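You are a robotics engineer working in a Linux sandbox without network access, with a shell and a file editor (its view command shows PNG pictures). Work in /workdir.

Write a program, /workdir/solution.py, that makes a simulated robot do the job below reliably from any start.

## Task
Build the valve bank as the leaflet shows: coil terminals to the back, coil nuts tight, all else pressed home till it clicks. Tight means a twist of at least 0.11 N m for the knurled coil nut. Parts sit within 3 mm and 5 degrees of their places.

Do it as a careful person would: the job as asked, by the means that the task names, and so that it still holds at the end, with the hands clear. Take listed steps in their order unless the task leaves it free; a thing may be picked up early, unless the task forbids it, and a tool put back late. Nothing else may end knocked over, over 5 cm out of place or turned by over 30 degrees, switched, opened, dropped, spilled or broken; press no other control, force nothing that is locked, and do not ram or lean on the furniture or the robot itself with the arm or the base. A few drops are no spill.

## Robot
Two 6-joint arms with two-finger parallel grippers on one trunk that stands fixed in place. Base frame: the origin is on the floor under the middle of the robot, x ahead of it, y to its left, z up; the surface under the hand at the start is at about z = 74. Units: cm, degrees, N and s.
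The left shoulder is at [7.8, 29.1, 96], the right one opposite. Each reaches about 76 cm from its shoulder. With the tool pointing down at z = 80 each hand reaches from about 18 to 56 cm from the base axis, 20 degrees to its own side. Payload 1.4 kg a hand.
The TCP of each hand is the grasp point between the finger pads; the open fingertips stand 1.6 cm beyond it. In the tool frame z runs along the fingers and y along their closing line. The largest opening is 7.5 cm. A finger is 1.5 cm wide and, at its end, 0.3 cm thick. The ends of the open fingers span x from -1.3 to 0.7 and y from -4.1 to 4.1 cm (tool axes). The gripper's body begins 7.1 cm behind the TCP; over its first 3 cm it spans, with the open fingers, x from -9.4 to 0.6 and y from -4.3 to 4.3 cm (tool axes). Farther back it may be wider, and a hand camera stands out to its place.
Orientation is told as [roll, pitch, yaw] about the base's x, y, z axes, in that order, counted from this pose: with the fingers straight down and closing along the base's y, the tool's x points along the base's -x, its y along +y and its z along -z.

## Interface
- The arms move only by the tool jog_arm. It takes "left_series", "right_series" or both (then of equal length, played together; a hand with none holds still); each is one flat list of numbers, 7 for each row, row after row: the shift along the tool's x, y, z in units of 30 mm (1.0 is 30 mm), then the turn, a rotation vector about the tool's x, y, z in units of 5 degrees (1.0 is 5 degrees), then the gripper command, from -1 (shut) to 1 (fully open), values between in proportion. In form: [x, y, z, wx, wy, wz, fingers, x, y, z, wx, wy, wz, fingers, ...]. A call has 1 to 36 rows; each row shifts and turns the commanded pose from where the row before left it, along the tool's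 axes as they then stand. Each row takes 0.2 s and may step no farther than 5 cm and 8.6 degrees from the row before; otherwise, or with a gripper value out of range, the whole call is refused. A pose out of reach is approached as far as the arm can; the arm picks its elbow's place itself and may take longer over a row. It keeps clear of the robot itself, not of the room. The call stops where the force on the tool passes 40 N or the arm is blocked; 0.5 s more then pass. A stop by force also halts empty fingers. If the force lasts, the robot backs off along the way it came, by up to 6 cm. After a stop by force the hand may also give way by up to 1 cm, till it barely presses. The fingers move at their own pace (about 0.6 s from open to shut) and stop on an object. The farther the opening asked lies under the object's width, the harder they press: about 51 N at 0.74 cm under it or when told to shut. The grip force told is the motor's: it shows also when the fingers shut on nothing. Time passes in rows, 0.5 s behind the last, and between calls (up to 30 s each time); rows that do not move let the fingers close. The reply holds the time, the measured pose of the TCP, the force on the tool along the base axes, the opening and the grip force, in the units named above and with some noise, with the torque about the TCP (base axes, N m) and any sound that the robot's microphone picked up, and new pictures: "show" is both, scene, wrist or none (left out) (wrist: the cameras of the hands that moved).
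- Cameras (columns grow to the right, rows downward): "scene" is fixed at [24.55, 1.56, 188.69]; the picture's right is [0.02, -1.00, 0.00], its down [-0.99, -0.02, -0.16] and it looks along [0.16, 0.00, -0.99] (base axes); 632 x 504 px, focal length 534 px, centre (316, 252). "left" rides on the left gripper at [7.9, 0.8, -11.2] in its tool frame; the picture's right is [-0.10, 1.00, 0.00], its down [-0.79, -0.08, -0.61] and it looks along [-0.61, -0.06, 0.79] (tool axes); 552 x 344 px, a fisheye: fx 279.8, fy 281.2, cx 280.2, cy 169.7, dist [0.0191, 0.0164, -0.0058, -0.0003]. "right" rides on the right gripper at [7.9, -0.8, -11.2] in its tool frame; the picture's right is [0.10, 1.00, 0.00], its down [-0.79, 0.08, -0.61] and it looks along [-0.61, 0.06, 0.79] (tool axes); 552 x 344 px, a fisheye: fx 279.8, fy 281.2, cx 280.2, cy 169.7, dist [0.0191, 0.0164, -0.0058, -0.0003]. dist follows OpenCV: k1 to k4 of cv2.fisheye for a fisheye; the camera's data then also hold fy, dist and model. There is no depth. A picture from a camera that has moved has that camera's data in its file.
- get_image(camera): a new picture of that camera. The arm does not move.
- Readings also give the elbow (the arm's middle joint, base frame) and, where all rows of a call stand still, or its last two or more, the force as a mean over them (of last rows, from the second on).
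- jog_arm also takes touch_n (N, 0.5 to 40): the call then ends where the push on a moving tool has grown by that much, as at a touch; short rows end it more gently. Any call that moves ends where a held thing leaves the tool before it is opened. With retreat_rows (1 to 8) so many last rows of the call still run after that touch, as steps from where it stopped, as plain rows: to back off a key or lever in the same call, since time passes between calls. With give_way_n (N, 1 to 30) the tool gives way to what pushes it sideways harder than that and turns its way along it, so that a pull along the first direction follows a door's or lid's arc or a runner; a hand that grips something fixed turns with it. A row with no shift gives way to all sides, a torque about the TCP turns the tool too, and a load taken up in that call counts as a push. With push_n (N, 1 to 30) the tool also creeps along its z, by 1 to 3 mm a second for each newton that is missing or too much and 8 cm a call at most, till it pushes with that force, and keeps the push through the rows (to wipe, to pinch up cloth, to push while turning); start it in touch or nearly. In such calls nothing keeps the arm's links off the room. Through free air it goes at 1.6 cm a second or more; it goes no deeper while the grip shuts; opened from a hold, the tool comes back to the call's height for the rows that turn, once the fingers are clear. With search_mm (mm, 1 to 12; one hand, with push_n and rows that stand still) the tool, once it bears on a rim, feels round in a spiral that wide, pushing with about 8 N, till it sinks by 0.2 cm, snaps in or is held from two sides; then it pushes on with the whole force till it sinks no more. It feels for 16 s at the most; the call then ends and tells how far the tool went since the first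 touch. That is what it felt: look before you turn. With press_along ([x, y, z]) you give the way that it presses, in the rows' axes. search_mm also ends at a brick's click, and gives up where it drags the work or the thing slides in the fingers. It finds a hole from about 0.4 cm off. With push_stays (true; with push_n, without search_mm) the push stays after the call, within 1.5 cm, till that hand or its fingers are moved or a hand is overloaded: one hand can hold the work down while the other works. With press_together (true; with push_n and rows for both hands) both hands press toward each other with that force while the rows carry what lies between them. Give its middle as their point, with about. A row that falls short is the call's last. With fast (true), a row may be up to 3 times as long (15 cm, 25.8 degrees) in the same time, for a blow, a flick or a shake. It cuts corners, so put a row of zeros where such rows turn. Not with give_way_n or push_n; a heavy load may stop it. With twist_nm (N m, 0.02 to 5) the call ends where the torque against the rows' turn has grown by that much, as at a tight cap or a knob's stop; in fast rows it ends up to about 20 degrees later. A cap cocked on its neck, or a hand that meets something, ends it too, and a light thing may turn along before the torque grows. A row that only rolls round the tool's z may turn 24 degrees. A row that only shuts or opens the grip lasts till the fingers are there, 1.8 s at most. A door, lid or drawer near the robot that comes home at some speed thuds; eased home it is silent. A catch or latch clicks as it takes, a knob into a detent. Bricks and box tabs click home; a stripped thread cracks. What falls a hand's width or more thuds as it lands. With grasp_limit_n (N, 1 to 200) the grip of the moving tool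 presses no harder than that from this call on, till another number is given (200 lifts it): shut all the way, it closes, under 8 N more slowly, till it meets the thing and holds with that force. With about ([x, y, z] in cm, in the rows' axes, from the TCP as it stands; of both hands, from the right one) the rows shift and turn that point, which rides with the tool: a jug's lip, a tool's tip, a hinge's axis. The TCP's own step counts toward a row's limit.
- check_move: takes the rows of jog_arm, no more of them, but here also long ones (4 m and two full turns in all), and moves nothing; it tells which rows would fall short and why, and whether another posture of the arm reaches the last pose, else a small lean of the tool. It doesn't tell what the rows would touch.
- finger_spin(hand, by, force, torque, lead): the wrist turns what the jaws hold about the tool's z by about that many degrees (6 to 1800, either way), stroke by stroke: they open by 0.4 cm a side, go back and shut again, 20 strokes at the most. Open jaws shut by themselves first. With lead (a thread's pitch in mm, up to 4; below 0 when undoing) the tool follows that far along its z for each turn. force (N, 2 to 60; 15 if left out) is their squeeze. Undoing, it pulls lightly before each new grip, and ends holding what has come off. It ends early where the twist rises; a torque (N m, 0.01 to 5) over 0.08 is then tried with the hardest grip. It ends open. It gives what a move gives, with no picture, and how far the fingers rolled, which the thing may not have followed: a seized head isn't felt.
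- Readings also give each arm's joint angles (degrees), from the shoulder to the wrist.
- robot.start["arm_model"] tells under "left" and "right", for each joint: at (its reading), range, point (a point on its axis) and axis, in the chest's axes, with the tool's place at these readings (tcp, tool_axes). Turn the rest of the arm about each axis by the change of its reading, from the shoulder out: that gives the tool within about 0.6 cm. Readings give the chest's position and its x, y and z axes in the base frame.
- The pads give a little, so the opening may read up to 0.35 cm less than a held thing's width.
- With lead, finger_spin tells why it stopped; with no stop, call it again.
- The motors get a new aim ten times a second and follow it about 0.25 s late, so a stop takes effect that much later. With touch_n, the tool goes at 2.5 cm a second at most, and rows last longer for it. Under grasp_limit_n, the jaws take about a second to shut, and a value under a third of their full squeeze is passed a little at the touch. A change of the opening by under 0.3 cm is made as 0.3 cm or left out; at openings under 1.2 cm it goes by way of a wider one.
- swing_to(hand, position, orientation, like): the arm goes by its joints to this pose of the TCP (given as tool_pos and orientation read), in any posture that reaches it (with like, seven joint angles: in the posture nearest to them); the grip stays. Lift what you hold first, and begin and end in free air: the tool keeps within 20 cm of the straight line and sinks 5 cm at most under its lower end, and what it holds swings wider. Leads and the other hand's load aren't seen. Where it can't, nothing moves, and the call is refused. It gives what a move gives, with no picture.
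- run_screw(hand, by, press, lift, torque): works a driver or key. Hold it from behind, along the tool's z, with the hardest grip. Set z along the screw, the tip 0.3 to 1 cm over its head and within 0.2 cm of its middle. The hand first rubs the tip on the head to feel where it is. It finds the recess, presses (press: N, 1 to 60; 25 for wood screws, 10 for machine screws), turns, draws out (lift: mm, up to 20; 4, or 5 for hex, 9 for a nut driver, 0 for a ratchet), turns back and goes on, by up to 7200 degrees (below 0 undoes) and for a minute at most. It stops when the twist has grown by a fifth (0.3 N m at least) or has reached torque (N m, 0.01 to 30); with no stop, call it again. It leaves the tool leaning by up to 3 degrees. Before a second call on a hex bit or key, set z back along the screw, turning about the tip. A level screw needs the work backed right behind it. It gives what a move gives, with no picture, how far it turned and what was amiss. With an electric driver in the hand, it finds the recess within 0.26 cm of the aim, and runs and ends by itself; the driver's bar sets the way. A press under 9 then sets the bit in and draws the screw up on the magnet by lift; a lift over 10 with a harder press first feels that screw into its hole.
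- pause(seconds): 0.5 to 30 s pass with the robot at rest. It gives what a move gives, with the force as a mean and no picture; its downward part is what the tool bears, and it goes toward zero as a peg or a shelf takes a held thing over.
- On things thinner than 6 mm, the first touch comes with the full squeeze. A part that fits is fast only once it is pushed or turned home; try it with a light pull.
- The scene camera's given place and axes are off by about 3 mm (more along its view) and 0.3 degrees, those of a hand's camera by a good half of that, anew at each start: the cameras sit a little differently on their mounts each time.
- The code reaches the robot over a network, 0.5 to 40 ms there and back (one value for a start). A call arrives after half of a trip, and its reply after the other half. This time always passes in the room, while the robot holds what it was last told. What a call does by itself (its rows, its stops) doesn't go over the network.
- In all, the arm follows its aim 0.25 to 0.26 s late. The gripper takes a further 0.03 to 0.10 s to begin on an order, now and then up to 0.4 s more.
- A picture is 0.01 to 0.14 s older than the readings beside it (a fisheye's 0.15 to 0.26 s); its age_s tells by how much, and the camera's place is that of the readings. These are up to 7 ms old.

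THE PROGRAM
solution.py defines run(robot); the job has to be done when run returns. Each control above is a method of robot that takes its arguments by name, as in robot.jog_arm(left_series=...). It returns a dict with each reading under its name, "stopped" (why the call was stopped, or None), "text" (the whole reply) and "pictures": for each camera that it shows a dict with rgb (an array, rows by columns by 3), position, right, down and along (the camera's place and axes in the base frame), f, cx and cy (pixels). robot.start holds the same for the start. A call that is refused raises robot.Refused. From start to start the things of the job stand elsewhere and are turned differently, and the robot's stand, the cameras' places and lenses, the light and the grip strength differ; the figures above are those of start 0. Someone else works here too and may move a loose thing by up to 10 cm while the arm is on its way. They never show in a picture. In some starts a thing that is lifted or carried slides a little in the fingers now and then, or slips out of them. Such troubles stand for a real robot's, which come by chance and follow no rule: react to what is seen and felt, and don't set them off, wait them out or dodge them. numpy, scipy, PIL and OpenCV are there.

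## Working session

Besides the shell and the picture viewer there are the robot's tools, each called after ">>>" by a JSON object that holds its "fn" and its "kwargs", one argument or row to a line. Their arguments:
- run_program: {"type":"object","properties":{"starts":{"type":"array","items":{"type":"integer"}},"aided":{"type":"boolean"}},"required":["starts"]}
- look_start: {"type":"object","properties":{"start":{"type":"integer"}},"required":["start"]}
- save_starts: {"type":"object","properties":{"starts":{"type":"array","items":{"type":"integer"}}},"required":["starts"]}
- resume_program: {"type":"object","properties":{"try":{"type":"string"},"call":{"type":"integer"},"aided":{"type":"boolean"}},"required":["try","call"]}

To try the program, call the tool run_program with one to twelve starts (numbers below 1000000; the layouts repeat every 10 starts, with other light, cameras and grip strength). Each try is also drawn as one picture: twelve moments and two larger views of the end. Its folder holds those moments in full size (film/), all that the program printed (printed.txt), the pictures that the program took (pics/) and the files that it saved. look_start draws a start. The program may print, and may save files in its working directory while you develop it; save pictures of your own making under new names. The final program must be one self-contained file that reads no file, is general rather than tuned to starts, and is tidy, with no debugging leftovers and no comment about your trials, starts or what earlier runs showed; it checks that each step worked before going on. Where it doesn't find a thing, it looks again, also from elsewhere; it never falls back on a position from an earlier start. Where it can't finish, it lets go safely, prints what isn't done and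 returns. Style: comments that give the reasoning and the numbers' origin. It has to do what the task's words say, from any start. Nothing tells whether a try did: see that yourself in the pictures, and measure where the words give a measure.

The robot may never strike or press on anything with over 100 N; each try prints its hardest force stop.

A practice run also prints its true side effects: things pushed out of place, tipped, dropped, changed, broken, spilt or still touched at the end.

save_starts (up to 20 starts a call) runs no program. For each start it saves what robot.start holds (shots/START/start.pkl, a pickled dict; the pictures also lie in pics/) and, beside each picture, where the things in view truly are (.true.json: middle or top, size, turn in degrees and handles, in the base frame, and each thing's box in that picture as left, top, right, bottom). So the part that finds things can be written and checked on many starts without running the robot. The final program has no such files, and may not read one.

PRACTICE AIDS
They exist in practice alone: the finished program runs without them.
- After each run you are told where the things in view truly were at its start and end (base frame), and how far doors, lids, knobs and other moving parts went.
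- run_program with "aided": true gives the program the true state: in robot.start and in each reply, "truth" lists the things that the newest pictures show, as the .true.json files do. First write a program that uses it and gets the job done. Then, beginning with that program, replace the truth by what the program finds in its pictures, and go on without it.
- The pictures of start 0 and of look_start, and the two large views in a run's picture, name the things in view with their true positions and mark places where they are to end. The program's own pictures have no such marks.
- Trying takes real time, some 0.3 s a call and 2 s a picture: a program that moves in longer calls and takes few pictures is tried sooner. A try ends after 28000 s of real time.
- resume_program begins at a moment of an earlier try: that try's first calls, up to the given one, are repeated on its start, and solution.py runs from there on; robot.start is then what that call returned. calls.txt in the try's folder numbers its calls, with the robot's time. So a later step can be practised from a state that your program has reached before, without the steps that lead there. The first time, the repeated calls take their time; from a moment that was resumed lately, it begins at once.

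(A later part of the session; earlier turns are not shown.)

```bash
cd /workdir; sed -n 420,600p src/h_hand.py; cat src/f_room.py
```

```text
        """Turns what it grips clockwise, by the angle at most; tells how far it got."""
        before, path = self.tool, self.arc(axis, self.tool, np.linspace(0, -angle, int(angle / 7) + 2)[1:])
        # While the hand holds something fixed, a nearly straight elbow swings to and fro by degrees.
        path = path[np.cumprod(path[:, 2] > min(33, self.q[2] - 3)).astype(bool)]
        if len(path):
            self.follow(path, **options)
        return -gap(before, self.tool)[5]

    def catch(self, step, seat):
        """Starts a nut on its thread, which takes it within a quarter turn; a light pull then tells whether it has."""
        tip = self.held[:3, 3]
        self.press(tip, (3, 5))
        self.twist(seat[:3, 3], 100, push=4, rest=2)
        self.relax()
        # A nut that has just caught stands 0.4 cm proud or more, whatever the loaded arm reads.
        before = max(carry(self.tool, tip)[2], seat[2, 3] + 0.4)
        self.send(self.paced([self.pressing(-3, tip)]), rest=1)
        log('      pull',self.q[2],carry(self.tool, tip)[2]-before,gap(seat,self.tool@self.held),self.reply[self.side+'_ft_force']) #DEBUG
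        return carry(self.tool, tip)[2] - before < 0.45

    def enter(self, step, seat):
        """Presses a part into its seat, feeling round for it if need be; tells whether it is in."""
        def inside(least=np.clip(step.depth / 2 - 0.25, 0, 0.7)):
            self.check_load()
            return self.clicked() or step.depth - (self.tool @ self.held - seat)[2, 3] > least

        tip = self.held[:3, 3]
        self.press(tip, (4, 8))
        if not inside():
            self.send([], rest=6, push_n=8, search_mm=4, press_along=(-self.tool[2, :3]).tolist())
            log('      search',carry(self.tool,tip)-seat[:3,3],self.reply['time']) #DEBUG
        if inside() or step.depth == PIN:
            self.press(tip, (8, 12) if step.kind is COIL_KIND else (12, 16, 20, 24))
        if inside() and not self.clicked():
            # The part may have slid up the fingers rather than into its seat.
            self.relax()
            self.see_held(self.look(), spread(0.05, 0.05, 0.2, 2, 2, 2), (0.0, -0.5, -1.0))
        # A valve that rides on its pins would fall over once it is let go.
        return inside(0.45) if step.depth == PIN else inside()

    def insert(self, step):
        """Puts the held part on its seat, lets go and draws back; tells whether it clicked."""
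        thing, kind, self.heard = self.thing, step.kind, ""
        # One camera tells distance worst, to some 1.5 mm, so further tries are made nearer and farther.
        for beyond in (0, -0.14, 0.14, -0.28, 0.28):
            seat, gap_ = self.offer(step, beyond)
            home = self.catch(step, seat) if kind is NUT_KIND else self.enter(step, seat)
            say('    pressed',step.name,home,self.clicked(),gap(seat, self.tool @ self.held)) #DEBUG
            if home:
                break
            self.relax()
            self.rise(2.0)
        else:
            raise Snag("the part does not find its seat")
        self.let_go(gap_)
        thing.pose, step.thing = step.seat, thing
        self.bench.loose.remove(thing)
        self.bench.built.append(thing)
        self.rise(np.clip(carry(step.start, kind.solid.middle * 2)[2] + 0.8 - lowest_tip(self.tool), 2.0, 3.5))
        return self.clicked() and kind is not NUT_KIND

    def tap_pose(self, step):
        """The price and pose for pushing a part home with the shut fingertips, and their point that bears on it."""
        top = (-0.2, 0, BODY) if step.kind in VALVES else (-1.15 * (step.kind is COIL_KIND), 0, 2 * step.kind.solid.middle[2])
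        spot = carry(step.seat, top)
        tools = tip_poses(spot + 0.1 * EZ).reshape(-1, 4, 4)
        # Leaning fingers bear with their lower edge, which goes on the part's middle.
        leans = np.degrees(np.arcsin(-tools[:, 2, 0]))
        edges = FINGERTIP * EZ + np.outer(np.clip(leans / 15, -0.45, 0.45), EX)
        tools[:, :2, 3] += (spot - carry(tools, edges[:, None])[:, 0])[:, :2]
        # At a lean of 10 degrees the tips are right under the wrist, so the push is straightest and can be hardest.
        prices = self.prices(Space(self.bench.things(), spot[2]), tools, 0.0, 0.0) + np.abs(leans - 10) / 5 + self.bench.shunned(tools)
        return prices.min(), tools[prices.argmin()], edges[prices.argmin()]

    def tap(self, step):
        """Pushes a part that stands proud home; tells whether it clicked."""
        (_, tool, edge), self.heard = self.tap_pose(step), ""
        say('    tap',self.side,_,'lean',np.degrees(np.arcsin(-tool[2,0])),'yaw',np.degrees(np.arctan2(-tool[0,1],tool[1,1]))) #DEBUG
        self.travel(self.over(tool, edge, 3.5), 2.5)
        motion = self.see_seat(self.look(), step)
        goal = shift(0, 0, min(step.depth, 1.0)) @ (tool if motion is None else motion @ tool)
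        self.shut()
        if self.width < 0.3:
            self.poise(goal, edge, 0.7, 0.5, 0.1, 10)
            self.lower(self.tool[2, 3] - goal[2, 3] + 1.5, edge)
        # Fingers that have caught something, or have landed far too high, would only knock the part over.
        if self.width < 0.3 and self.tool[2, 3] - goal[2, 3] < 1.0:
            self.press(edge, (5, 10, 15) if step.kind is COIL_KIND else (5, 10, 15, 20, 24, 28))
        else:
            self.open(2.5)
        self.relax()
        self.rise(3.0)
        self.open(4.5)
        self.bench.failed += [tool] * (not self.clicked())
        return self.clicked()

    def stroke_pose(self, step):
        """The price, starting pose and angle of the best stroke that turns a nut."""
        # The fingertips stay 0.35 cm above the coil, which leaves them 0.85 cm of the nut.
        tools = tip_poses(step.seat[:3, 3] + 0.35 * EZ)
        prices = self.prices(Space(self.bench.things(step.thing), step.support), tools, 2.05, 0.9)
        prices = np.array([swept(prices, count) + 60 / count for count in range(2, 12)])
        count, lean, yaw = np.unravel_index(prices.argmin(), prices.shape)
        return prices.min(), tools[lean, yaw], 15.0 * (count + 2)

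    def square(self, nut):
        """Turns the coil under a nut straight, by gripping its flanks."""
        coil = nut.hosts[1]
        tools = coil.seat @ tip_poses(1.1 * EZ)[:, [0, len(ROUND) // 2]]
        prices = self.prices(Space(self.bench.things(coil.thing, nut.thing), coil.seat[2, 3]), tools, 2.14, 0.7)
        if prices.min() < 12:
            tool = tools[np.unravel_index(prices.argmin(), prices.shape)]
            self.travel(self.over(tool, FINGERTIP, 3.5), 3.7)
            for height in (2.0, 0.0):
                motion = self.see_seat(self.look(), nut)
                goal = tool if motion is None else shift(carry(motion, coil.seat[:3, 3]) - coil.seat[:3, 3]) @ tool
                self.poise(goal, FINGERTIP, height, 0.35, 0.12, 0.7)
            self.shut(25)
            log('    squared',prices.min(),gap(goal,self.tool),self.width) #DEBUG
            self.relax()
            self.open(3.7)
            self.rise(3.5)

    def tighten(self, step, high):
        """Runs a nut down stroke by stroke and pulls it tight.

        Even a few N against the tube lever its valve over. So each grip is lined up with care and kept light,
        until the nut is nearly down; from then on a stroke ends at a twist well above the 0.11 N m asked.
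        """
        _, start, span = self.stroke_pose(step)
        say('    stroke',_,span,np.degrees(np.arcsin(-start[2,0])),np.degrees(np.arctan2(-start[0,1],start[1,1]))) #DEBUG
        self.travel(self.over(start, FINGERTIP, 2.0), 3.8)
        motion, misses, stops, squared = np.eye(4), 0, 0, 0
        for _ in range(int(3600 / span) + 9):
            step.thing.pose, picture = shift(0, 0, high) @ step.seat, self.look()
            seen = self.see_seat(picture, step)
            motion = motion if seen is None else seen
            # The coil creeps round meanwhile, and the last pull turns it up to 2 degrees more, clockwise.
            if high < 0.2: log('    twist',self.see_twist(picture, step.hosts[1], motion),[x[2] for x in truths(self.reply,step.hosts[1].thing.middle,1.5) if 'plug-on' in x[0]]) #DEBUG
            if high < 0.2 and squared < 3 and abs(self.see_twist(picture, step.hosts[1], motion) - 0.7) > 2.4 + squared:
                self.square(step)
                self.travel(self.over(start, FINGERTIP, 2.0), 3.8)
                stops, squared = 0, squared + 1
                continue
            axis = carry(motion, step.seat[:3, 3])
            goal = shift(axis - step.seat[:3, 3] + max(high - 0.25, 0) * EZ) @ start
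            self.poise(shift(0, 0, 0.08) @ goal, FINGERTIP, 0, 0.2, 0.16, 10)
            turned, last, self.heard = 0.0, high < 0.02, ""
            e0=gap(goal,self.tool) #DEBUG
            if -0.2 < self.tool[2, 3] - goal[2, 3] < 0.4 and norm(gap(self.tool, goal)[:2]) < 0.5:
                self.shut(200 if last else 12)
            if 1.7 < self.width < 2.2:
                w0=self.width #DEBUG
                turned = self.twist(axis, span, push=1.5, **({"twist_nm": 0.25} if last else {}))
                stops = stops + 1 if "torque" in self.halted and (turned < 15 or not stops) else int("torque" in self.halted)
                high = max(high - turned / 360 * PITCH * (self.width > 1.7), 0)
            misses = misses + 1 if self.width < 1.7 or self.width > 2.2 else 0
            log('    stroke',round(high,2),e0[:3],'turned',turned,'z',self.tool[2,3]-goal[2,3],self.width,stops,self.heard,[x[1:] for x in truths(self.reply,axis,2) if 'nut' in x[0]]) #DEBUG
            self.relax()
            self.open(3.8)
            if stops >= 2 or misses >= 3 or "pop" in self.heard:
                break
            # The open fingers go back a little higher, so that they clear the coil.
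            back = np.linspace(-turned, 0, int(abs(turned) / 7) + 2)
            self.follow(self.arc(axis, self.over(goal, FINGERTIP, 0.6), back))
        step.thing.pose = step.seat
        self.rise(2.0)
        if stops < 2:
            raise Snag("the nut does not come tight")

# ---------------------------------------------------------------- the bench
CELL, CORNER, CELLS = 0.2, np.array([-10.0, -110.0]), (550, 1000)      # the height map's grid


def cells(points):
    index = np.clip((points[..., :2] - CORNER) / CELL + 0.5, 0, np.array(CELLS) - 1).astype(int)
    return index[..., 0], index[..., 1]


def height_map(things):
    """The top of the bench and of these things, cell by cell."""
    out = np.full(CELLS, TABLE, np.float32)
    for thing in things:
        rim = cells(carry(thing.pose, thing.kind.solid.points))
        i, j = np.mgrid[rim[0].min():rim[0].max() + 1, rim[1].min():rim[1].max() + 1].reshape(2, -1)
        eyes = np.column_stack([CORNER[0] + i * CELL, CORNER[1] + j * CELL, np.full(len(i), 150.0)])
        drop = thing.kind.solid.cast(carry(inverse(thing.pose), eyes), np.tile(-thing.pose[2, :3], (len(i), 1)))[0]
        out[i, j] = np.maximum(out[i, j], 150 - drop)
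    return out


def widened(heights, margin):
    size = 2 * int(round(margin / CELL)) + 1
    return cv2.dilate(heights, cv2.getStructuringElement(cv2.MORPH_ELLIPSE, (size, size)))


class Thing:
    """Something on the bench, with its best known pose."""

    def __init__(self, kind, place, faint=False):
        self.kind, self.pose, self.faint = kind, place, faint
        self.vague = kind is STOPPER            # whether a close look has yet to show where its stem points

    @property
    def middle(self):
        return carry(self.pose, self.kind.solid.middle)


def shapes(things):
    return [(thing.kind.solid, thing.pose) for thing in things]


class Bench:
    """What lies where. The manifold, as the scene camera first shows it, fixes the frame for both arms."""

    def __init__(self, picture, arms):
        # The bench is 80 by 120 cm, with the manifold near its middle and square to it.
        finder = Finder(picture, arms, lambda p: (np.abs(p[..., 0] - 54) < 36) & (np.abs(p[..., 1] + 8) < 50))
        _, match, place = finder.search(MANIFOLD, (50, -8), 20, yaws=np.arange(-15, 16, 3))
        for _ in range(2):
            fit = Fit(picture, [(MANIFOLD.solid, place)], arms, place[:3, 3], spread(1, 1, 0.01, 0.01, 0.01, 3), reach=8)
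            place = fit.motion @ place
        if match < 1 or fit.share < 0.5:
            raise Snag("the manifold is not in sight")
        self.manifold, self.centre = Thing(MANIFOLD, place), place[:3, 3] + [4, 0, 0]
        self.fixed, self.built, self.loose = [self.manifold], [], []
        self.finder, self.arms, self.floor = finder, arms, height_map(self.fixed)
        self.mirages = []           # parts that a close look did not bear out
        self.failed = []            # tool poses at which a grip or a drag went wrong

    def covers(self, points):
        """Whether points lie over the bench, short of the 83 cm that no fingertip gets beyond."""
        return (18 < points[..., 0]) & (points[..., 0] < 83) & (np.abs(points[..., 1] - self.manifold.pose[1, 3]) < 59)

    def things(self, *but):
        return [thing for thing in self.fixed + self.built + self.loose if thing not in but]

    def at_hand(self, kind):
        return [thing for thing in self.loose if thing.kind is kind]

    def is_new(self, thing, chances=1):
        """Whether no such part is known here, nor has been looked for in vain so often."""
        known, missed = [sum(t.kind is thing.kind and norm(t.middle - thing.middle) < 1.7 for t in things)
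                         for things in (self.things(), self.mirages)]
        return not known and missed < chances

    def shunned(self, tools):
        """A price for tool poses like those that went wrong before."""
        return sum(4.0 * (norm(tools[:, :3, 3] - tool[:3, 3]) < 3) * (norm(turn_of(inverse(tool) @ tools)) < 25) for tool in self.failed)

    def free_spots(self, thing, count):
        """Well spread spots near the robot, and well inside the bench, where a part can be set down with the most room."""
        free = ndimage.distance_transform_edt(height_map(self.things(thing)) < TABLE + 0.1) * CELL - thing.kind.solid.radius
        across = np.arange(-45, 46.0) + self.manifold.pose[1, 3]
        spots = np.stack(np.meshgrid(np.arange(28, 45.0), across, [TABLE]), axis=-1).reshape(-1, 3)
        room, out = free[cells(spots)], []
        merit = np.where(room > 0.8, np.minimum(room, 5) - np.abs(spots - [36, 0, 0]) @ [0.05, 0.03, 0], -np.inf)
        while len(out) < count and merit.max() > -np.inf:
            out.append(spots[merit.argmax()])
            merit[norm(spots - out[-1]) < 7] = -np.inf
        return np.array(out)

    def search(self, kind, spot, reach):
        """As Finder.search, on the bench and on whatever else near the spot could bear a part."""
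        found = []
        for level in np.unique(self.floor[cells(lattice(spot, 1.5, 1.5))].round(1)) if kind is not RACK else [TABLE]:
            score, match, place = self.finder.search(kind, spot, reach, level=level)
            borne = kind is RACK or abs(self.floor[cells(carry(place, kind.solid.middle))] - level) < 0.2
            found.append((score * (1 if borne else 0.6), match, place))
        return max(found, key=lambda f: f[0])

    def find(self, kind, count, least):
        """Adds up to so many things of a kind that the last survey's picture shows with the least match."""
        finder, found = self.finder, []
        finder.known = shapes(self.things()) + self.arms
        for spot in finder.seeds(kind, kind.paint, self.centre, 60)[:5 * count + 2] if count else []:
            # A seed's height is known to 0.7 cm, which counts the more, the lower the camera looks.
            ray = spot - finder.eye
            found.append(self.search(kind, spot, 1 + kind.solid.radius / 3 - 0.7 * norm(ray[:2]) / ray[2]))
        for _, match, place in sorted(found, key=lambda f: -f[0]):
            # True parts mostly match by over 2; seen from less than 35 degrees above the bench, anything may.
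            thing = Thing(kind, place, faint=match < 2 or unit(finder.eye - place[:3, 3])[2] < 0.57)
            # The bank's shaded channels and glints mimic parts with a match of up to 1.5.
            if count and match > (least if kind is RACK or self.floor[cells(thing.middle)] == TABLE else 1.7) and self.is_new(thing):
                log('   found',kind.name,thing.middle,round(match,2),kind.rest_of(place)) #DEBUG
                slack = spread(0.3, 0.3, 0.01, 0.01, 0.01, 4)
                thing.pose = Fit(finder.picture, shapes([thing]), finder.known, thing.middle, slack, 4, 1.5).motion @ place
                (self.fixed if kind is RACK else self.loose).append(thing)
                count -= 1

    def seek(self, wanted, before=()):
        """Finds what is missing of the wanted kinds, clear matches first."""
        for least, kind in itertools.product((1.25, 0.35), filter(wanted.count, PARTS)):
            self.find(kind, wanted.count(kind) - len(self.at_hand(kind)), least)
            # Rather than a faint match, take a part that was seen here before and has not been missed since.
            for thing in before:
                if thing.kind is kind and len(self.at_hand(kind)) < wanted.count(kind) and self.is_new(thing):
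                    log('   found',kind.name,thing.middle,'kept',kind.rest_of(thing.pose)) #DEBUG
                    self.loose.append(thing)

    def survey(self, picture, arms, wanted):
        """Finds the leaflet, the rack and the wanted kinds anew."""
        self.finder, self.arms = Finder(picture, shapes([self.manifold] + self.built) + arms, self.covers), arms
        leaflet = self.finder.search(LEAFLET, self.centre + [25, 0, 0], 16, yaws=np.arange(-12, 13, 3))[2]
        before, self.loose = self.loose, []
        self.fixed = [self.manifold, Thing(LEAFLET, leaflet), Thing(PLATFORM, np.eye(4))]
        self.find(RACK, 1, 0.35)
        self.floor = height_map([t for t in self.fixed + self.built if t.kind in (MANIFOLD, RACK, PLATE, *VALVES)])
        self.seek(wanted, before)

    def suspects(self, kind):
        """Spots where the last survey shows something like a part: a list for the open bench, and one for the rest."""
        paint = "steel" if kind is NUT_KIND else kind.paint             # a nut on its edge shows no hole
        self.finder.known = shapes(self.things()) + self.arms
        spots = self.finder.seeds(kind, paint, self.centre, 60)
        taken = widened(height_map(self.things()), 0.8) > TABLE
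        return [[spot for spot in spots if taken[cells(spot)] == near][:6] for near in (False, True)]
```

```bash
cd /workdir; cat src/i_job.py
```

```text
# ---------------------------------------------------------------- the job

class Step:
    """One part of the leaflet: its place on the manifold, how deep it goes in (cm), and the steps that it sits on."""

    def __init__(self, name, kind, place, depth, *hosts):
        self.name, self.kind, self.place, self.depth, self.hosts = name, kind, place, depth, hosts
        self.thing, self.offered, self.done, self.tries = None, False, False, 0
        self.fast = kind is COIL_KIND           # whether it has clicked or come tight; a coil only slides on
        # A nut is let go on the tip of its tube, after a first twist of 4 times 15 degrees at least.
        self.run, self.lift = (4, 0.0) if kind is NUT_KIND else (0, depth)
        self.seat = self.start = self.support = None

    def locate(self, manifold):
        self.seat = manifold @ self.place
        self.start = shift(0, 0, self.depth - self.lift) @ self.seat
        self.support = self.seat[2, 3] + self.depth * (self.kind in (STOPPER, SILENCER, NIPPLE, GAUGE))


def leaflet_steps():
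    """The parts in the leaflet's order."""
    *valves, plate = [Step(kind.name, kind, shift(0.08, y, DECK), PIN) for kind, y in zip(VALVES + [PLATE], STATIONS)]
    coils = [Step("coil on the " + v.name, COIL_KIND, v.place @ shift(TUBE, 0, BODY), TIP - BODY, v) for v in valves]
    nuts = [Step("nut on the " + v.name, NUT_KIND, c.place @ shift(0, 0, COIL), TIP - BODY - COIL, v, c)
            for v, c in zip(valves, coils)]

    def plug(name, kind, port, *hosts):
        stem = kind.solid.pegs[0, 4]
        return Step(name, kind, port @ shift(0, 0, -stem), stem, *hosts)

    stoppers = [plug("stopper in the " + v.name, STOPPER, v.place @ shift(FRONT_PORT, 0, BODY), v) for v in valves[2:]]
    # In each pair of end ports the back one comes first, since the hand comes in from the front.
    names, kinds = ("back silencer", "front silencer", "gauge", "nipple"), (SILENCER, SILENCER, GAUGE, NIPPLE)
    ends = [plug(name, kind, shift(*port, DECK)) for name, kind, port in zip(names, kinds, END_PORTS)]
    return valves + [plate] + coils + nuts + stoppers + ends


class Job:
    """Works through the leaflet. One hand works at a time, while the other waits at the side."""

    def __init__(self, robot):
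        self.robot, self.steps, self.bench = robot, leaflet_steps(), None
        self.hands = [Hand(robot, side) for side in ("left", "right")]
        self.cleared = []           # spots from which a part was to be moved early
        self.unsure = False         # whether a mishap calls for a new look at everything
        for hand in self.hands:
            hand.reset_aim()

    def use(self, hand):
        self.hands[hand is self.hands[0]].park()
        if not hand.calibrated:
            hand.calibrate()
        return hand

    def handiest(self, price_for):
        """The hand with the lowest price, or the one that is already out if it is nearly as good."""
        prices = [price_for(hand)[0] + 3 * (abs(hand.q[0]) > PARK[0] - 6) for hand in self.hands]
        if min(prices) == np.inf:
            raise Snag("neither hand can get there")
        return self.use(self.hands[np.argmin(prices)])

    # -- finding

    def survey(self):
        for hand in self.hands:
            hand.park()
        data = self.robot.get_image(camera="scene")
        REC.append(dict(tag='survey',t=self.hands[0].reply['time'],side='scene',pic=small(data['pictures']['scene']),truth=data.get('truth'))); log('    look',len(REC)-1,'survey') #DEBUG
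        picture, arms = Picture(data["pictures"]["scene"]), [limb for hand in self.hands for limb in hand.silhouette()]
        if self.bench is None:
            self.bench = Bench(picture, arms)
            for hand in self.hands:
                hand.bench = self.bench
                hand.expect(picture, self.bench.manifold.middle)
            for step in self.steps:
                step.locate(self.bench.manifold.pose)
        self.bench.survey(picture, arms, [step.kind for step in self.steps if not step.thing])

    def hunt(self, kind):
        """Seeks a part that the scene camera does not show clearly with the hand cameras.

        First come the likely spots on the open bench, then all of the bench, then the spots on and by other things.
        """
        bench, (x, y, _) = self.bench, self.bench.manifold.middle
        likely, doubtful = [[(spot, 2.5, 0) for spot in spots] for spots in bench.suspects(kind)]
        # The strip right behind the bank shows only from the side.
        behind = [(np.array([x + 8, y + 9 * side, TABLE]), 10, -75 * side) for side in (1, -1)]
        grid = [(np.array([ahead, across, TABLE]), 12, 0) for ahead in (48, 62, 35) for across in (8, -8, 28, -28, 46, -46)]
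        for spot, reach, yaw in likely + behind + grid + doubtful:
            hand = self.use(min(self.hands, key=lambda h: norm(h.base - spot)))
            TAG[0]='hunt '+kind.name #DEBUG
            with contextlib.suppress(Snag):
                picture = hand.view(spot, 9 + reach / 2, yaw, 10)
                finder, level = Finder(picture, hand.others(), bench.covers), bench.floor[cells(spot)] if reach < 3 else TABLE
                spots = [spot] if reach < 3 else [s for p in (kind.paint, "steel") for s in finder.seeds(kind, p, spot, reach)[:2]]
                for near in spots:
                    guess = Thing(kind, shift(near[0], near[1], level) @ kind.rests[0])
                    place, share = finder.identify(guess, 2.5, level, 0.9 if kind.bold else 0.2)
                    thing = Thing(kind, place)
                    if share > 0.4 and bench.is_new(thing, 2) and (share > 0.6 or self.confirm(thing)):
                        say('== hunted',kind.name,thing.middle,kind.rest_of(thing.pose),share) #DEBUG
                        return bench.loose.append(thing)
        bench.mirages = [thing for thing in bench.mirages if thing.kind is not kind]
        raise Snag("it is nowhere to be seen")

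    def take_stock(self, kind):
        """Makes sure of all parts of a kind before any is moved, since one that is overlooked would get in the way."""
        bench, wanted = self.bench, [kind for step in self.steps if step.kind is kind]
        # The bigger parts are settled by now, so the picture is read for this kind once more.
        bench.loose = [thing for thing in bench.loose if thing.kind is not kind]
        bench.seek(wanted)
        for thing in bench.at_hand(kind):
            if thing.faint and not self.confirm(thing):
                bench.loose.remove(thing)
        while len(bench.at_hand(kind)) < len(wanted):
            self.hunt(kind)

    # -- fetching

    def confirm(self, thing):
        """Looks at a part from where the camera sees it best; if it is not there, it was moved or was a glint or a shadow."""
        hand = self.use(min(self.hands, key=lambda h: norm(h.base - thing.middle)))
        TAG[0]='confirm '+thing.kind.name #DEBUG
        seen = False
        for yaw in (0, 40, -40):
            with contextlib.suppress(Snag):
                seen |= hand.sight(hand.view(thing.middle, 10, yaw, 15), thing)
            if seen and not thing.vague:
                break
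        thing.vague = thing.faint = False
        self.bench.mirages += [thing] * (not seen)
        say('   confirm',thing.kind.name,thing.middle,seen) #DEBUG
        return seen

    def approach(self, plan, aside, limit):
        """Brings a hand over the part and has a close look, till the best grip is the one that the hand is set for."""
        thing, hand = plan.thing, None

        def favour(picks):
            price = self.bench.shunned(picks.tool)
            if hand is None:
                return price
            change = 1.5 * (picks.arm != self.hands.index(hand)) + np.minimum(norm(turn_of(inverse(hand.tool) @ picks.tool)) / 20, 2)
            # Each look shifts the prices a little, so changing the grip yet again gets dearer.
            return price + change * max(5 * (looks - 1), 1)

        for looks in range(6):
            choice = plan.choose(favour, aside, limit)
            if choice is None:
                return None
            picks, best, _ = choice
            tool = picks.tool[best]
            say('   pick',thing.kind.name,'LR'[picks.arm[best]],thing.middle,'lean',np.degrees(np.arcsin(-tool[2,0])),'yaw',np.degrees(np.arctan2(-tool[0,1],tool[1,1])),'w',plan.grips.widths[picks.grip[best]],'$',picks.price[best],plan.total,choice[2],picks.skewed[best],quiet=True) #DEBUG
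            if hand is self.hands[picks.arm[best]] and norm(turn_of(inverse(hand.tool) @ tool)) < 20:
                return choice
            hand = self.use(self.hands[picks.arm[best]])
            self.bench.failed.append(tool)
            hand.hover(tool, 4.5, 7.5)
            TAG[0]='pick '+thing.kind.name #DEBUG
            seen = hand.sight(hand.look(), thing)
            if seen:
                self.bench.failed.pop()
            if thing.vague or not seen:
                hand = None
                if not self.confirm(thing):
                    raise Snag("the part is not where it was")
        raise Snag("the looks at the part do not agree")

    def fetch(self, thing, step, aside=False, limit=13):
        """Picks a part up, setting it down and gripping it anew until a hand holds it as its seat needs.

        With aside it is only taken to a free spot. Gives the hand, or None if all grips cost more than the limit.
        """
        plan = Plan(self.bench, self.hands, thing, step)
        for _ in range(6):
            choice = self.approach(plan, aside, limit)
            if choice is None:
                return None
            picks, best, home = choice
            hand, grip = self.hands[picks.arm[best]], picks.grip[best]
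            self.bench.failed.append(picks.tool[best])
            point, width = carry(picks.places[picks.place[best]], plan.grips.points[grip]), plan.grips.widths[grip]
            holds = hand.grasp(thing, picks.tool[best], point, width, picks.widest(hand, best, width))
            self.bench.failed.pop()
            if not holds:
                continue
            if home:
                return hand
            TAG[0]='put' #DEBUG
            stop = plan.stops.best(picks.arm[best], grip, plan.onward)
            hand.set_down(plan.stops.places[plan.stops.place[stop]], plan.stops.tool[stop], plan.stops.gap[stop])
            if aside:
                return hand
        raise Snag("no grip suits the seat")

    def step_for(self, kind):
        return next(step for step in self.steps if step.kind is kind and not step.thing)

    def awkward(self, thing):
        """Whether a part has fallen on the bank, or lies behind it where it will be hard to get at once that has grown."""
        x, y, z = carry(inverse(self.bench.manifold.pose), thing.middle)
        if sum(norm(thing.middle - spot) < 1.5 for spot in self.cleared) > 2 or not -5 < x < 25:
            return False
        if x < 5:
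            return z > DECK
        last = max(k for k, step in enumerate(self.steps) if step.kind is thing.kind)
        others, bank = self.bench.things(thing), [Thing(step.kind, step.seat) for step in self.steps[:last] if not step.thing]
        later = pick_price(self.hands, others + bank, thing)
        log('   later',thing.kind.name,thing.middle,later) #DEBUG
        return later > 7 and later >= pick_price(self.hands, others, thing) + 1.5

    def bring_forward(self):
        """Moves such parts to a free spot first."""
        while len(self.cleared) < 30 and (thing := next(filter(self.awkward, self.bench.loose), None)):
            say('== early',thing.kind.name,thing.middle) #DEBUG
            self.cleared.append(thing.middle)
            if not self.fetch(thing, self.step_for(thing.kind), aside=True):
                self.make_way(thing)

    def best_drag(self, thing, others):
        """The cheapest way to drag a part to where a hand can take it: the price of both, the hand, its pose, the way and the force."""
        points, best = carry(thing.pose, thing.kind.solid.points), (40.0, None, None, None, None)
        level, heights, ways = points[:, 2].min(), height_map(others), []
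        for length, ahead in itertools.product((6, 10, 16), spin(EZ, ROUND)[:, :3, 0]):
            # The fingers start 1 cm off and the soft arm trails its command, so the part gets some 2 cm less far.
            way, end = length * ahead, (length - 2) * ahead
            swath = heights[cells(points + np.linspace(0.05, 1.0, 16)[:, None, None] * way)] > level + 0.1
            # A part on the bank may brush what stands there, but it has to end on the bare bench, far from the edge.
            if (swath.mean() <= 0.1 * (level > TABLE + 1) and heights[cells(points + end)].max() < TABLE + 0.1
                    and self.bench.covers(thing.middle + way + 12 * ahead)):
                there = Thing(thing.kind, shift(end + (TABLE - level) * EZ) @ thing.pose)
                # Where it still cannot be taken, getting it nearer to a shoulder is progress too.
                nearer = max(min(norm((there.middle - hand.base)[:2]) for hand in self.hands) - 40, 16)
                ways.append((min(pick_price(self.hands, others, there), nearer) + 0.3 * length, way))
        space = Space(others, level)
        for (price, way), hand in itertools.product(sorted(ways, key=lambda w: w[0]), self.hands):
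            if price + 1 < best[0] and norm((thing.middle - hand.base)[:2]) < 76:
                more, tool, force = hand.drag_pose(space, thing, way)
                best = (price + more, hand, tool, way, force) if price + more < best[0] else best
        return best

    def make_way(self, thing):
        """For a part that is hard to take: moves a neighbour that is in the way, drags it clear, or else makes do."""
        if not self.confirm(thing):
            raise Snag("the part is not where it was")
        price, hand, tool, way, force = self.best_drag(thing, self.bench.things(thing))
        bold = pick_price(self.hands, self.bench.things(thing), thing, True)
        say('== hard',thing.kind.name,thing.middle,price,bold,way) #DEBUG
        for other in sorted(self.bench.loose, key=lambda t: norm(t.middle - thing.middle))[1:4]:
            without = self.bench.things(thing, other)
            eased = min(pick_price(self.hands, without, thing, True), self.best_drag(thing, without)[0])
            if eased + 4 <= min(price, bold) and norm(other.middle - thing.middle) < 15:
                say('== blocker',other.kind.name,other.middle,eased) #DEBUG
                if self.fetch(other, self.step_for(other.kind), aside=True):
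                    return
        if hand and price < bold + 8:
            TAG[0]='drag'; say('== drag',thing.kind.name,thing.middle,way,'lean',np.degrees(np.arccos(-tool[2,2])),tool[:3,:3].ravel()) #DEBUG
            self.use(hand).drag(thing, tool, way, force)
            self.survey()
        elif not self.fetch(thing, self.step_for(thing.kind), aside=True, limit=99):
            raise Snag("no hand can take it")

    # -- building

    def place(self, step):
        """Fetches a step's part and puts it on its seat; gives the hand and whether it clicked."""
        # One that was lost on its way in may have dropped onto its seat, or have stuck in it.
        if step.offered and self.check(step) is not None:
            step.thing = Thing(step.kind, step.seat)
            self.bench.loose = [thing for thing in self.bench.loose if norm(thing.middle - step.thing.middle) > 2]
            self.bench.built.append(step.thing)
            say('== adopted',step.name) #DEBUG
            return None, False
        for _ in range(5):
            if not self.bench.at_hand(step.kind):
                self.survey()
            if not self.bench.at_hand(step.kind):
                self.hunt(step.kind)
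            self.bring_forward()
            things = sorted(self.bench.at_hand(step.kind), key=lambda t: norm(t.middle - step.seat[:3, 3])
                            + 30 * sum(norm(t.middle - tool[:3, 3]) < 3 for tool in self.bench.failed))
            for thing in things:
                hand = self.fetch(thing, step)
                if hand:
                    TAG[0]='insert '+step.name #DEBUG
                    step.offered = True
                    return hand, hand.insert(step)
            if things:
                self.make_way(things[0])
        raise Snag("no hand can take it")

    def check(self, step, hand=None):
        """Measures how far a part is off its seat, from where a hand is or else from other sides; None if it is gone."""
        TAG[0]='check '+step.name #DEBUG
        off = hand.see_fitted(hand.look(), step) if hand else None
        for yaw in (0, 35, -35):
            if off is None:
                hand = self.use(self.hands[int(step.seat[1, 3] < 0)])
                off = hand.see_fitted(hand.view(step.seat[:3, 3], 8, yaw, 25), step)
        say('    off',step.name,off,[x[1:] for x in truths(hand.reply,carry(step.seat,step.kind.solid.middle),1.5) if step.kind.name.split()[0] in x[0]]) #DEBUG
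        return off

    def secure(self, step, hand=None, clicked=False):
        """Sees to it that a part that is on its seat is home, or tight."""
        for pushes in range(9):
            off = self.check(step, hand)
            # One that still stands far proud after three pushes has missed its hole, and counts as loose again.
            if not clicked and (off is None or pushes > 2 and off[2] > 0.6 and not step.fast):
                self.bench.built.remove(step.thing)
                step.thing, step.offered, step.fast = None, off is None, step.kind is COIL_KIND
                for other in self.steps:
                    other.done &= step not in other.hosts
                raise Snag("the part is not on its seat")
            high = 0 if off is None else off[2]
            step.fast |= clicked
            if step.kind in (COIL_KIND, NUT_KIND):
                if step.fast and high < 0.3:
                    return
            # A part looks flush 1 mm before its click, so it is pushed on from other sides till that is heard.
            # One that has clicked earlier may well be home still; then two pushes change nothing.
            elif clicked or high < 0.6 and pushes >= (2 if step.fast else 8):
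                return
            if step.kind is NUT_KIND:
                hand, clicked = self.handiest(lambda h: h.stroke_pose(step)), True
                TAG[0]='screw' #DEBUG
                hand.tighten(step, high)
            else:
                hand = self.handiest(lambda h: h.tap_pose(step))
                TAG[0]='tap' #DEBUG
                clicked = hand.tap(step)
        raise Snag("the part does not go home")

    def inspect(self):
        """A valve that has clicked can still be left leaning by 4 degrees; one that leans by 2 is pressed down again."""
        for valve in self.steps:
            if valve.kind in VALVES and valve.done:
                hand = self.use(self.hands[int(valve.seat[1, 3] < 0)])
                TAG[0]='inspect' #DEBUG
                things = [step.thing for step in self.steps if step.thing and valve in (step, *step.hosts)]
                valve.done = hand.see_tilt(hand.view(valve.seat[:3, 3], 11, 0, 25), valve, things) < 2

    def recover(self):
        """Empties the hands and has a new look at the bench."""
        for hand in self.hands:
            try:
                hand.check_load()
                if hand.thing:
                    hand.put_away()
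            except Snag:
                if hand.thing:
                    hand.let_go(0.7)
        self.survey()

    def attempt(self, name, tries, action):
        """Tries an action, with a fresh look after each mishap; tells whether it worked."""
        for _ in range(tries):
            try:
                if self.unsure:
                    self.recover()
                self.unsure = True
                action()
                self.unsure = False
                return True
            except (Snag, self.robot.Refused, ValueError, IndexError) as snag:
                print(f"{name}: {snag}")
                log('SNAG',name,repr(snag),[f.name for f in __import__('traceback').extract_tb(snag.__traceback__)][-4:]) #DEBUG
        return False

    def next_step(self):
        """The first step that is left. One that has failed 8 times waits till the end, and gets 4 more tries then."""
        for hand in self.hands:
            # A pop tells that something near the hand has been levered out, so all that is pressed home again.
            for spot, step in itertools.product(hand.pops, self.steps):
                step.done &= step.kind in (COIL_KIND, NUT_KIND) or norm((step.seat[:3, 3] - spot)[:2]) > 6
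            hand.pops = []
        left = [step for step in self.steps if not step.done and step.tries < 12 and all(host.done for host in step.hosts)]
        return min(left, key=lambda step: step.tries // 8, default=None)

    def work(self):
        while step := self.next_step():
            if SKIP(step): step.tries=99; continue #DEBUG
            if not step.tries: say('=====',step.name,self.hands[0].reply['time'],self.hands[1].reply['time'],round(time.time()-T0)); dump() #DEBUG
            step.tries += 1
            step.done = self.attempt(step.name, 1, lambda: self.secure(step, *([] if step.thing else self.place(step))))

    def build(self):
        if not self.attempt("survey", 3, self.survey):
            return
        # Plans count on each arm's true reach, so both are calibrated first.
        for hand in self.hands[::-1]:
            self.attempt("calibration", 2, lambda: self.use(hand))
        for kind in PARTS:
            self.attempt(kind.name, 1, lambda: self.take_stock(kind))
        say('===== stock',[(t.kind.name,t.middle[:2].round(1).tolist(),t.kind.rest_of(t.pose)) for t in self.bench.loose],self.bench.manifold.middle,[h.errors[15:18] for h in self.hands]); pickle.dump([(t.kind.name,t.pose) for t in self.bench.things()],open('map.pkl','wb')) #DEBUG
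        for _ in range(3):
            self.work()
            self.attempt("last look", 2, self.inspect)
            if not self.next_step():
                break


def run(robot):
    job = Job(robot)
    try:
        job.build()
    finally:
        dump() #DEBUG
        for hand in job.hands:
            job.attempt("clearing the hands", 2, hand.park)
    missing = [step.name + " (no click heard)" * step.done for step in job.steps if not (step.done and step.fast)]
    print("Not done: " + ", ".join(missing) if missing else "The valve bank is built.")
```

```bash
cd /workdir; cat src/c_see.py
```

```text
# ---------------------------------------------------------------- pictures

class Picture:
    """A picture and its camera (pinhole or fisheye)."""

    def __init__(self, data, camera=None):
        self.rgb = data["rgb"]
        axes = Rotation.from_matrix(np.column_stack([data["right"], data["down"], data["along"]]))
        self.pose = pose(axes.as_matrix(), data["position"]) if camera is None else camera
        self.focal = np.array([data["f"], data.get("fy", data["f"])])
        self.centre = np.array([data["cx"], data["cy"]]) - 0.5
        self.bend = np.array(data["dist"]) if data.get("model") == "fisheye" else None
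        self.blurred = {}

    def stretch(self, angle):
        return 1 + angle ** 2 * np.polyval(self.bend[::-1], angle ** 2)

    def pixels(self, points):
        """Pixels of points in the camera's frame."""
        if self.bend is None:
            return points[..., :2] / points[..., 2:] * self.focal + self.centre
        angle = np.arctan2(norm(points[..., :2]), points[..., 2])[..., None]
        return unit(points[..., :2]) * angle * self.stretch(angle) * self.focal + self.centre

    def project(self, points):
        return self.pixels(carry(inverse(self.pose), points))

    def rays(self, pixels):
        """Directions of pixels in the camera's frame."""
        flat = (np.asarray(pixels, float) - self.centre) / self.focal
        if self.bend is None:
            return unit(np.concatenate([flat, np.ones_like(flat[..., :1])], axis=-1))
        angle = radius = norm(flat)[..., None]
        for _ in range(4):
            angle = radius / self.stretch(angle)
        return np.concatenate([unit(flat) * np.sin(angle), np.cos(angle)], axis=-1)

    def on_level(self, pixels, z):
        way = self.rays(pixels) @ self.pose[:3, :3].T
        return self.pose[:3, 3] + way * (z - self.pose[2, 3]) / way[..., 2:]

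    def smooth(self, sigma):
        if sigma not in self.blurred:
            self.blurred[sigma] = cv2.GaussianBlur(self.rgb.astype(np.float32), (0, 0), sigma)
        return self.blurred[sigma]


def sample(image, pixels):
    """Interpolated values of an image at an array of pixels."""
    flat = pixels.reshape(-1, 2).astype(np.float32)
    grid = np.resize(flat, (len(flat) // 512 + 1, 512, 2))
    out = cv2.remap(image, grid[..., 0], grid[..., 1], cv2.INTER_LINEAR, borderMode=cv2.BORDER_REPLICATE)
    return out.reshape((-1,) + image.shape[2:])[:len(flat)].reshape(pixels.shape[:-1] + image.shape[2:])



class Edges:
    """The visible edges of some things in a picture: points, pixels, normals and expected changes of colour."""

    def __init__(self, picture, things, others, spacing):
        eye, points, ways = picture.pose[:3, 3], [], []
        for solid, place in things:
            local = carry(inverse(place), eye)
            p, w = solid.outline(local, spacing * norm(solid.points - local).min() / picture.focal[0])
            points.append(carry(place, p))
            ways.append(w @ place[:3, :3].T)
        points, ways, scene = np.vstack(points), np.vstack(ways), things + others
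        pixels = picture.project(points)
        keep = ((pixels > 4) & (pixels < np.array(picture.rgb.shape[1::-1]) - 5)).all(axis=1)
        keep[keep] = trace(scene, eye, unit(points[keep] - eye))[0] > norm(points[keep] - eye) - 0.06
        points, pixels = points[keep], pixels[keep]
        normals = unit((picture.project(points + 0.01 * ways[keep]) - pixels)[:, ::-1] * [-1, 1])
        (far_a, a, face_a), (far_b, b, face_b), (_, before, _), (_, beyond, _) = [
            trace(scene, eye, picture.rays(pixels + k * normals) @ picture.pose[:3, :3].T) for k in (-1.3, 1.3, -4, 4)]
        change = COLOUR[b] - COLOUR[a]
        # Steel mirrors its surroundings and may look lighter or darker than what lies beside it.
        sure = (norm(change) > 0.45) & (((a != PAINT["steel"]) & (b != PAINT["steel"])) | (norm(change) > 1.7))
        crease = (face_a != face_b) | (np.abs(np.minimum(far_a, 999) - np.minimum(far_b, 999)) > 0.5)
        # An edge right beside something nearer, or a faint one beside a bold one, would be taken for that.
        keep = np.abs(np.minimum(far_a, far_b) - norm(points - eye)) < 0.7
        keep &= sure | (((a != b) | crease) & (before == a) & (beyond == b))
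        self.points, self.pixels, self.normals = points[keep], pixels[keep], normals[keep]
        self.sure, self.change = sure[keep], unit(change[keep])

    def response(self, steps):
        """How well colour steps (edges by places by RGB) match what each edge should show."""
        return np.where(self.sure[:, None], np.einsum("esc,ec->es", steps, self.change), 0.7 * norm(steps))

    def measure(self, picture, reach):
        """Pixels along each normal to the best matching edge within reach, and its strength from 0 to 1."""
        along = np.arange(-reach - 1, reach + 1.01, 0.5)
        lines = self.pixels[:, None] + along[:, None] * self.normals[:, None]
        aside = (self.normals[:, ::-1] * [-1, 1])[:, None]
        values = sum(sample(picture.smooth(0.6), lines + k * aside) for k in (-1, 0, 1)) / 3
        r = self.response((values[:, 4:] - values[:, :-4]) / (values.mean(axis=1, keepdims=True) + 25))
        peaks = (r[:, 1:-1] >= r[:, :-2]) & (r[:, 1:-1] > r[:, 2:])
        merit = peaks * np.sqrt(np.maximum(r[:, 1:-1], 0)) * np.exp(-0.75 * (along[3:-3] / reach) ** 2)
        best, edge = merit.argmax(axis=1) + 1, np.arange(len(r))
        before, top, after = r[edge, best - 1], r[edge, best], r[edge, best + 1]
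        offsets = along[best + 2] + 0.25 * (before - after) / np.minimum(before - 2 * top + after, -1e-6)
        strength = np.clip((top - 0.04) / 0.25, 0, 1) * (merit.max(axis=1) > 0)
        return np.where(strength > 0, offsets, 0), strength

    def vote(self, picture, reach):
        """As measure, but for the shift and turn of the whole outline that matches best."""
        logs = np.log(picture.smooth(1.5) + 25)
        slopes = [cv2.Sobel(logs, -1, 1, 0) / 8, cv2.Sobel(logs, -1, 0, 1) / 8]
        grid = np.arange(-reach, reach + 0.1, 2.0)
        shifts = np.stack(np.meshgrid(grid, grid), axis=-1).reshape(-1, 2)
        swirl = (self.pixels - self.pixels.mean(axis=0))[:, ::-1] * [-1, 1]
        best, turns = (-np.inf, None), int(0.07 * norm(swirl).mean() * min(1, reach / 30) / 3)
        for k in range(-turns, turns + 1):
            moves = shifts + (swirl * 3 * k / norm(swirl).mean())[:, None]
            steps = sum(sample(slopes[a], self.pixels[:, None] + moves) * self.normals[:, a, None, None] for a in (0, 1))
            votes = np.clip(self.response(steps), -0.1, 0.12) * np.where(self.sure, 1, 0.5)[:, None]
            score = votes.mean(axis=0) * (1 - 0.15 * (norm(shifts) / reach) ** 2)
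            if score.max() > best[0]:
                best = score.max(), moves[:, score.argmax()]
        return (best[1] * self.normals).sum(axis=1), np.ones(len(self.pixels))


def spread(*sigmas, axes=np.eye(3)):
    """Covariance of a pose that is known to so many cm and degrees along the given axes."""
    frame = np.kron(np.eye(2), axes[:3, :3])
    return frame @ np.diag(np.square(sigmas)) @ frame.T


class Fit:
    """Moves a rigid group of things about a centre until its edges match a picture.

    doubt is the covariance of that motion; reach is how many pixels off the first guess may be.
    Gives the motion, the weight of what was seen, and the share of the edges that matched.
    """

    def __init__(self, picture, things, others, centre, doubt, reach=10, spacing=4, guess=(0, 0, 0)):
        def motion(s):
            return moved(shift(centre), s) @ shift(-centre)

        step, prior, fine = np.r_[guess, 0.0, 0, 0], np.linalg.inv(doubt), [4, 2.5, 2]
        self.motion, self.weight, self.share, self.count = motion(step), np.zeros((6, 6)), 0.0, 0
        for stage, width in enumerate(([reach, 7] if reach > 20 else [reach] if reach > 4 else []) + fine):
            voting = stage == 0 and reach > 4
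            edges = Edges(picture, [(s, self.motion @ p) for s, p in things], others, spacing * (1 + voting * reach / 30))
            if len(edges.points) < 10:
                return
            offsets, strength = (edges.vote if voting else edges.measure)(picture, width)
            points, goal = carry(inverse(self.motion), edges.points), edges.pixels + offsets[:, None] * edges.normals
            for k in range(5):
                misses = np.array([((picture.project(carry(motion(step + d), points)) - goal) * edges.normals).sum(axis=1)
                                   for d in np.vstack([np.zeros(6), 1e-3 * np.eye(6)])])
                miss, slope = misses[0], (misses[1:] - misses[0]).T / 1e-3
                # Neighbouring points err alike, so each counts as if it were good to 1.5 px only.
                trust = strength / 2.25 / (1 + (miss / (99 if voting else max(0.6, width / 2 * 0.7 ** k))) ** 2) ** 2
                self.weight = slope.T @ (slope * trust[:, None])
                damping = np.diag([4, 4, 4, 1, 1, 1.0]) * voting
                step = step - np.linalg.solve(self.weight + prior + damping, slope.T @ (trust * miss) + prior @ step)
            self.motion = motion(step)
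        self.step, self.share, self.count = step, np.mean(strength * (np.abs(miss) < 1)), len(miss)
        self.edges, self.matched = edges, strength * (np.abs(miss) < 1) #DEBUG


def lattice(centre, half, pitch):
    """Level grid of points, rows along x, reaching at least half cm each way."""
    steps = np.arange(-int(half / pitch), int(half / pitch) + 1) * pitch
    return np.stack(np.meshgrid(steps, steps, [0.0], indexing="ij"), axis=-1)[:, :, 0] + centre


def tone(logs):
    """Brightness, and two colour differences that shade hardly changes."""
    return logs.mean(axis=-1), np.stack([logs[..., 0] - logs[..., 1], logs[..., 2] - logs[..., 1]], axis=-1)


class Finder:
    """Finds things that rest on the bench by the colours that a picture shows against the known ones."""

    def __init__(self, picture, known, bench):
        self.picture, self.known, self.bench, self.eye = picture, known, bench, picture.pose[:3, 3]
        # The bare bench serves as the grey card for this picture's exposure and colour cast.
        spots = picture.on_level(lattice([picture.centre[0], picture.centre[1], 0], 310, 10)[..., :2], TABLE).reshape(-1, 3)
        spots = spots[self.in_view(spots) & bench(spots)]
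        spots = spots[np.isinf(trace(known, self.eye, unit(spots - self.eye))[0])]
        seen = sample(picture.smooth(1.0), picture.project(spots)) if len(spots) > 20 else [PAINTS["bench"][:3]]
        self.gain = np.float32(PAINTS["bench"][:3] / np.median(seen, axis=0))

    def in_view(self, points):
        pixels = self.picture.project(points)
        return ((pixels > 1) & (pixels < np.array(self.picture.rgb.shape[1::-1]) - 2)).all(axis=-1)

    def evidence(self, points, top, kind):
        """Log odds, for each paint, that a point shows it on a kind of thing rather than what is known to lie there."""
        seen = sample(self.picture.smooth(0.5), self.picture.project(points))
        light, hue = tone(np.log(seen * self.gain + 25))
        hue *= np.clip((235 - seen.min(axis=-1, keepdims=True)) / 20, 0, 1)          # burnt-out pixels have no hue
        likely = []
        for (*_, gloss), mean_light, mean_hue in zip(PAINTS.values(), *tone(COLOUR)):
            # Shade and sheen wash a colour out, but hardly shift it sideways.
            way, grain = unit(mean_hue + 1e-4), 0.01 + 2.5 / np.exp(mean_light)
            along, across = np.hypot(grain, 0.26 * norm(mean_hue)), np.hypot(grain, 0.08 * norm(mean_hue))
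            off = hue - mean_hue * np.clip(1 - 1.4 * (light - mean_light), 0.5, 1.05)[..., None]
            far = ((light - mean_light) / gloss) ** 2 + (off @ way / along) ** 2 + (off @ (way[::-1] * [1, -1]) / across) ** 2
            likely.append((1 + far / 6) ** -4.5 / (gloss * along * across) + 2.0)
        likely, rays = np.array(likely, np.float32), unit(points - self.eye)
        far, paint, _ = [a.reshape(light.shape) for a in trace(self.known, self.eye, rays.reshape(-1, 3))]
        # What is known may be a little off its place, or in shade.
        near = ndimage.maximum_filter(paint == np.arange(len(PAINTS))[:, None, None], (1, 3, 3))
        likely[0] = behind = np.maximum((likely * near).max(axis=0), 0.1 * likely.max(axis=0) * np.isfinite(far))
        odds = np.clip(np.log(likely / (0.9 * behind + 0.1 * likely[1:].mean(axis=0))), -3, 4)
        # A nut hardly differs from the bench but for its hole, which is darker than all of the ring round it.
        pitch = norm(points[0, 1] - points[0, 0])
        ring = np.abs(norm(lattice(0, 0.7 + pitch, pitch)) - 0.68) < pitch / 2
        dip = np.clip(ndimage.minimum_filter(light, footprint=ring) - light - 0.05, 0, 0.5)
        odds[PAINT["hole"]] += 30 * dip * ~near[[PAINT["hole"], PAINT["black"], PAINT["grey"]]].any(axis=0)
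        if kind is NUT_KIND:
            # On its edge it mirrors the bench's own colour, but is patchy where the bench is smooth.
            even = cv2.medianBlur(np.uint8(np.clip(100 * light - 320, 0, 255)), 2 * int(2 / pitch) + 1) / 100 + 3.2
            patchy = ndimage.gaussian_filter(np.abs(light - even) * (odds[PAINT["steel"]] > -2), 0.15 / pitch)
            bare = ~ndimage.maximum_filter(np.isfinite(far), 2 * int(0.6 / pitch) + 1)
            odds[PAINT["steel"]] += 25 * np.clip(patchy - 0.025, 0, 0.1) * bare
        hidden = np.isfinite(far) & (self.eye[2] + np.minimum(far, 999) * rays[..., 2] > top) | near[PAINT["paper"]]
        foot = self.eye + rays * ((TABLE - self.eye[2]) / rays[..., 2:])
        return odds * (self.in_view(points) & ~hidden & self.bench(foot))

    def search(self, kind, around, reach, rests=None, yaws=None, level=TABLE):
        """The best pose within reach of a spot, with its score (log odds times cm²) and that score per cm²."""
        solid, best = kind.solid, (-np.inf, 0.0, None)
        pitch = min(solid.radius ** 0.7 / 7.5, 0.5)
        for k in range(len(kind.rests)) if rests is None else rests:
            rest = kind.rests[k]
            height = carry(rest, solid.points)[:, 2].max()
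            centre = np.array([around[0], around[1], level + height / 2])
            tries = np.arange(0, 360, 7.5 if solid.radius > 2.5 else 15) if yaws is None else yaws
            poses = shift(around[0], around[1], level) @ spin(EZ, np.array(tries[:1] if kind.round and abs(rest[2, 2]) > 0.99 else tries, float)) @ rest
            tips = carry(poses, solid.points[::7]) - self.eye
            half = min(np.abs(self.eye + tips * (centre[2] - self.eye[2]) / tips[..., 2:] - centre).max() + 3 * pitch, 3 * solid.radius)
            rays = unit(lattice(centre, half, pitch) - self.eye)
            size, back = len(rays), inverse(poses)
            far, paints, _ = solid.cast(np.repeat(carry(back, self.eye[None])[:, 0], size ** 2, axis=0),
                                        (rays.reshape(-1, 3) @ poses[:, :3, :3]).reshape(-1, 3))
            inside, paints = np.isfinite(far).reshape(-1, size, size), paints.reshape(-1, size, size)
            paints = np.where(inside, paints, np.where(ndimage.maximum_filter(inside, (1, 5, 5)), 0, -1))
            used = np.unique(paints[paints >= 0])
            odds = self.evidence(lattice(centre, half + reach, pitch), level + 0.8 * height, kind)[used]
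            shape, count = (fft.next_fast_len(odds.shape[1]),) * 2, odds.shape[1] - size + 1
            masks = (paints[:, None] == used[:, None, None]).astype(np.float32)
            # Small features (a hole, a label, a tube) tell the most, so they count more than their area.
            masks *= np.where(used > 0, np.clip(inside.sum() / masks.sum(axis=(0, 2, 3)) / 3, 1, 2.5), 1)[:, None, None]
            scores = fft.irfft2((fft.rfft2(odds.astype(np.float32), shape) * fft.rfft2(masks, shape).conj()).sum(axis=1), shape)
            # An uncommon way of lying has to match clearly better than a common one.
            scores = scores[:, :count, :count] * pitch ** 2 * (1 if k < kind.usual else 0.7)
            yaw, i, j = np.unravel_index(scores.argmax(), scores.shape)
            if scores.max() > best[0]:
                offset = (np.array([i, j]) - (count - 1) / 2) * pitch
                best = scores.max(), scores.max() / max(inside[yaw].sum() * pitch ** 2, 1), shift(*offset, 0) @ poses[yaw]
        return best

    def two_faced(self, kind, place):
        """Whether a lying part looks the same either way round from here.

        A nut always does; a stopper does if seen along its axis, when its stem hides behind the cap or mirrors it.
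        """
        end_on = abs(place[:3, 2] @ unit(self.eye - place[:3, 3])) > 0.65
        return abs(place[2, 2]) < 0.1 and (kind is NUT_KIND or kind is STOPPER and end_on)

    def identify(self, thing, reach, level, least=0.2):
        """The pose of a part near where it was (or None), and the share of its outline that shows there.

        Colours tell where it is, but the outline which way up it lies.
        """
        kind = thing.kind
        found = [self.search(kind, thing.middle, reach, [k], level=level) for k in range(len(kind.rests))]
        best, top = (-1.0, None, 0.0), max(score for score, _, _ in found)
        for score, match, place in sorted(found, key=lambda f: -f[0]):
            if match > least and score > 0.5 * top:
                if self.two_faced(kind, place) and place[:3, 2] @ thing.pose[:3, 2] < 0:
                    place = place @ OVER[kind]
                slack = spread(0.3, 0.3, 0.4, 1, 1, 8)
                fit = Fit(self.picture, [(kind.solid, place)], self.known, carry(place, kind.solid.middle), slack, 7, 2.5)
                as_before = kind.rest_of(place) == kind.rest_of(thing.pose)
                merit = fit.share * fit.count / (fit.count + 20) + 0.4 * score / top + 0.07 * as_before
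                log('      rest',kind.rest_of(place),score,match,fit.share,fit.count) #DEBUG
                best = (merit, place, fit.share) if merit > best[0] else best
        return best[1:]

    def seeds(self, kind, paint, centre, reach):
        """The spots of about a kind's size that are richest in a paint, best first."""
        points = lattice([centre[0], centre[1], TABLE + (3.6 if kind is GAUGE else 1.2)], reach, 0.3)      # its dial stands high
        odds = np.maximum(self.evidence(points, TABLE + 9, kind)[PAINT[paint]], 0)
        # Taking off the wider surroundings keeps patches of glare from ranking high.
        rich = np.subtract(*[ndimage.gaussian_filter(odds, kind.solid.radius * k) for k in (1.2, 4)])
        peaks = np.argwhere((rich == ndimage.maximum_filter(rich, 5)) & (rich > 0.05))
        return [points[i, j] for i, j in sorted(peaks, key=lambda p: -rich[tuple(p)])]
```

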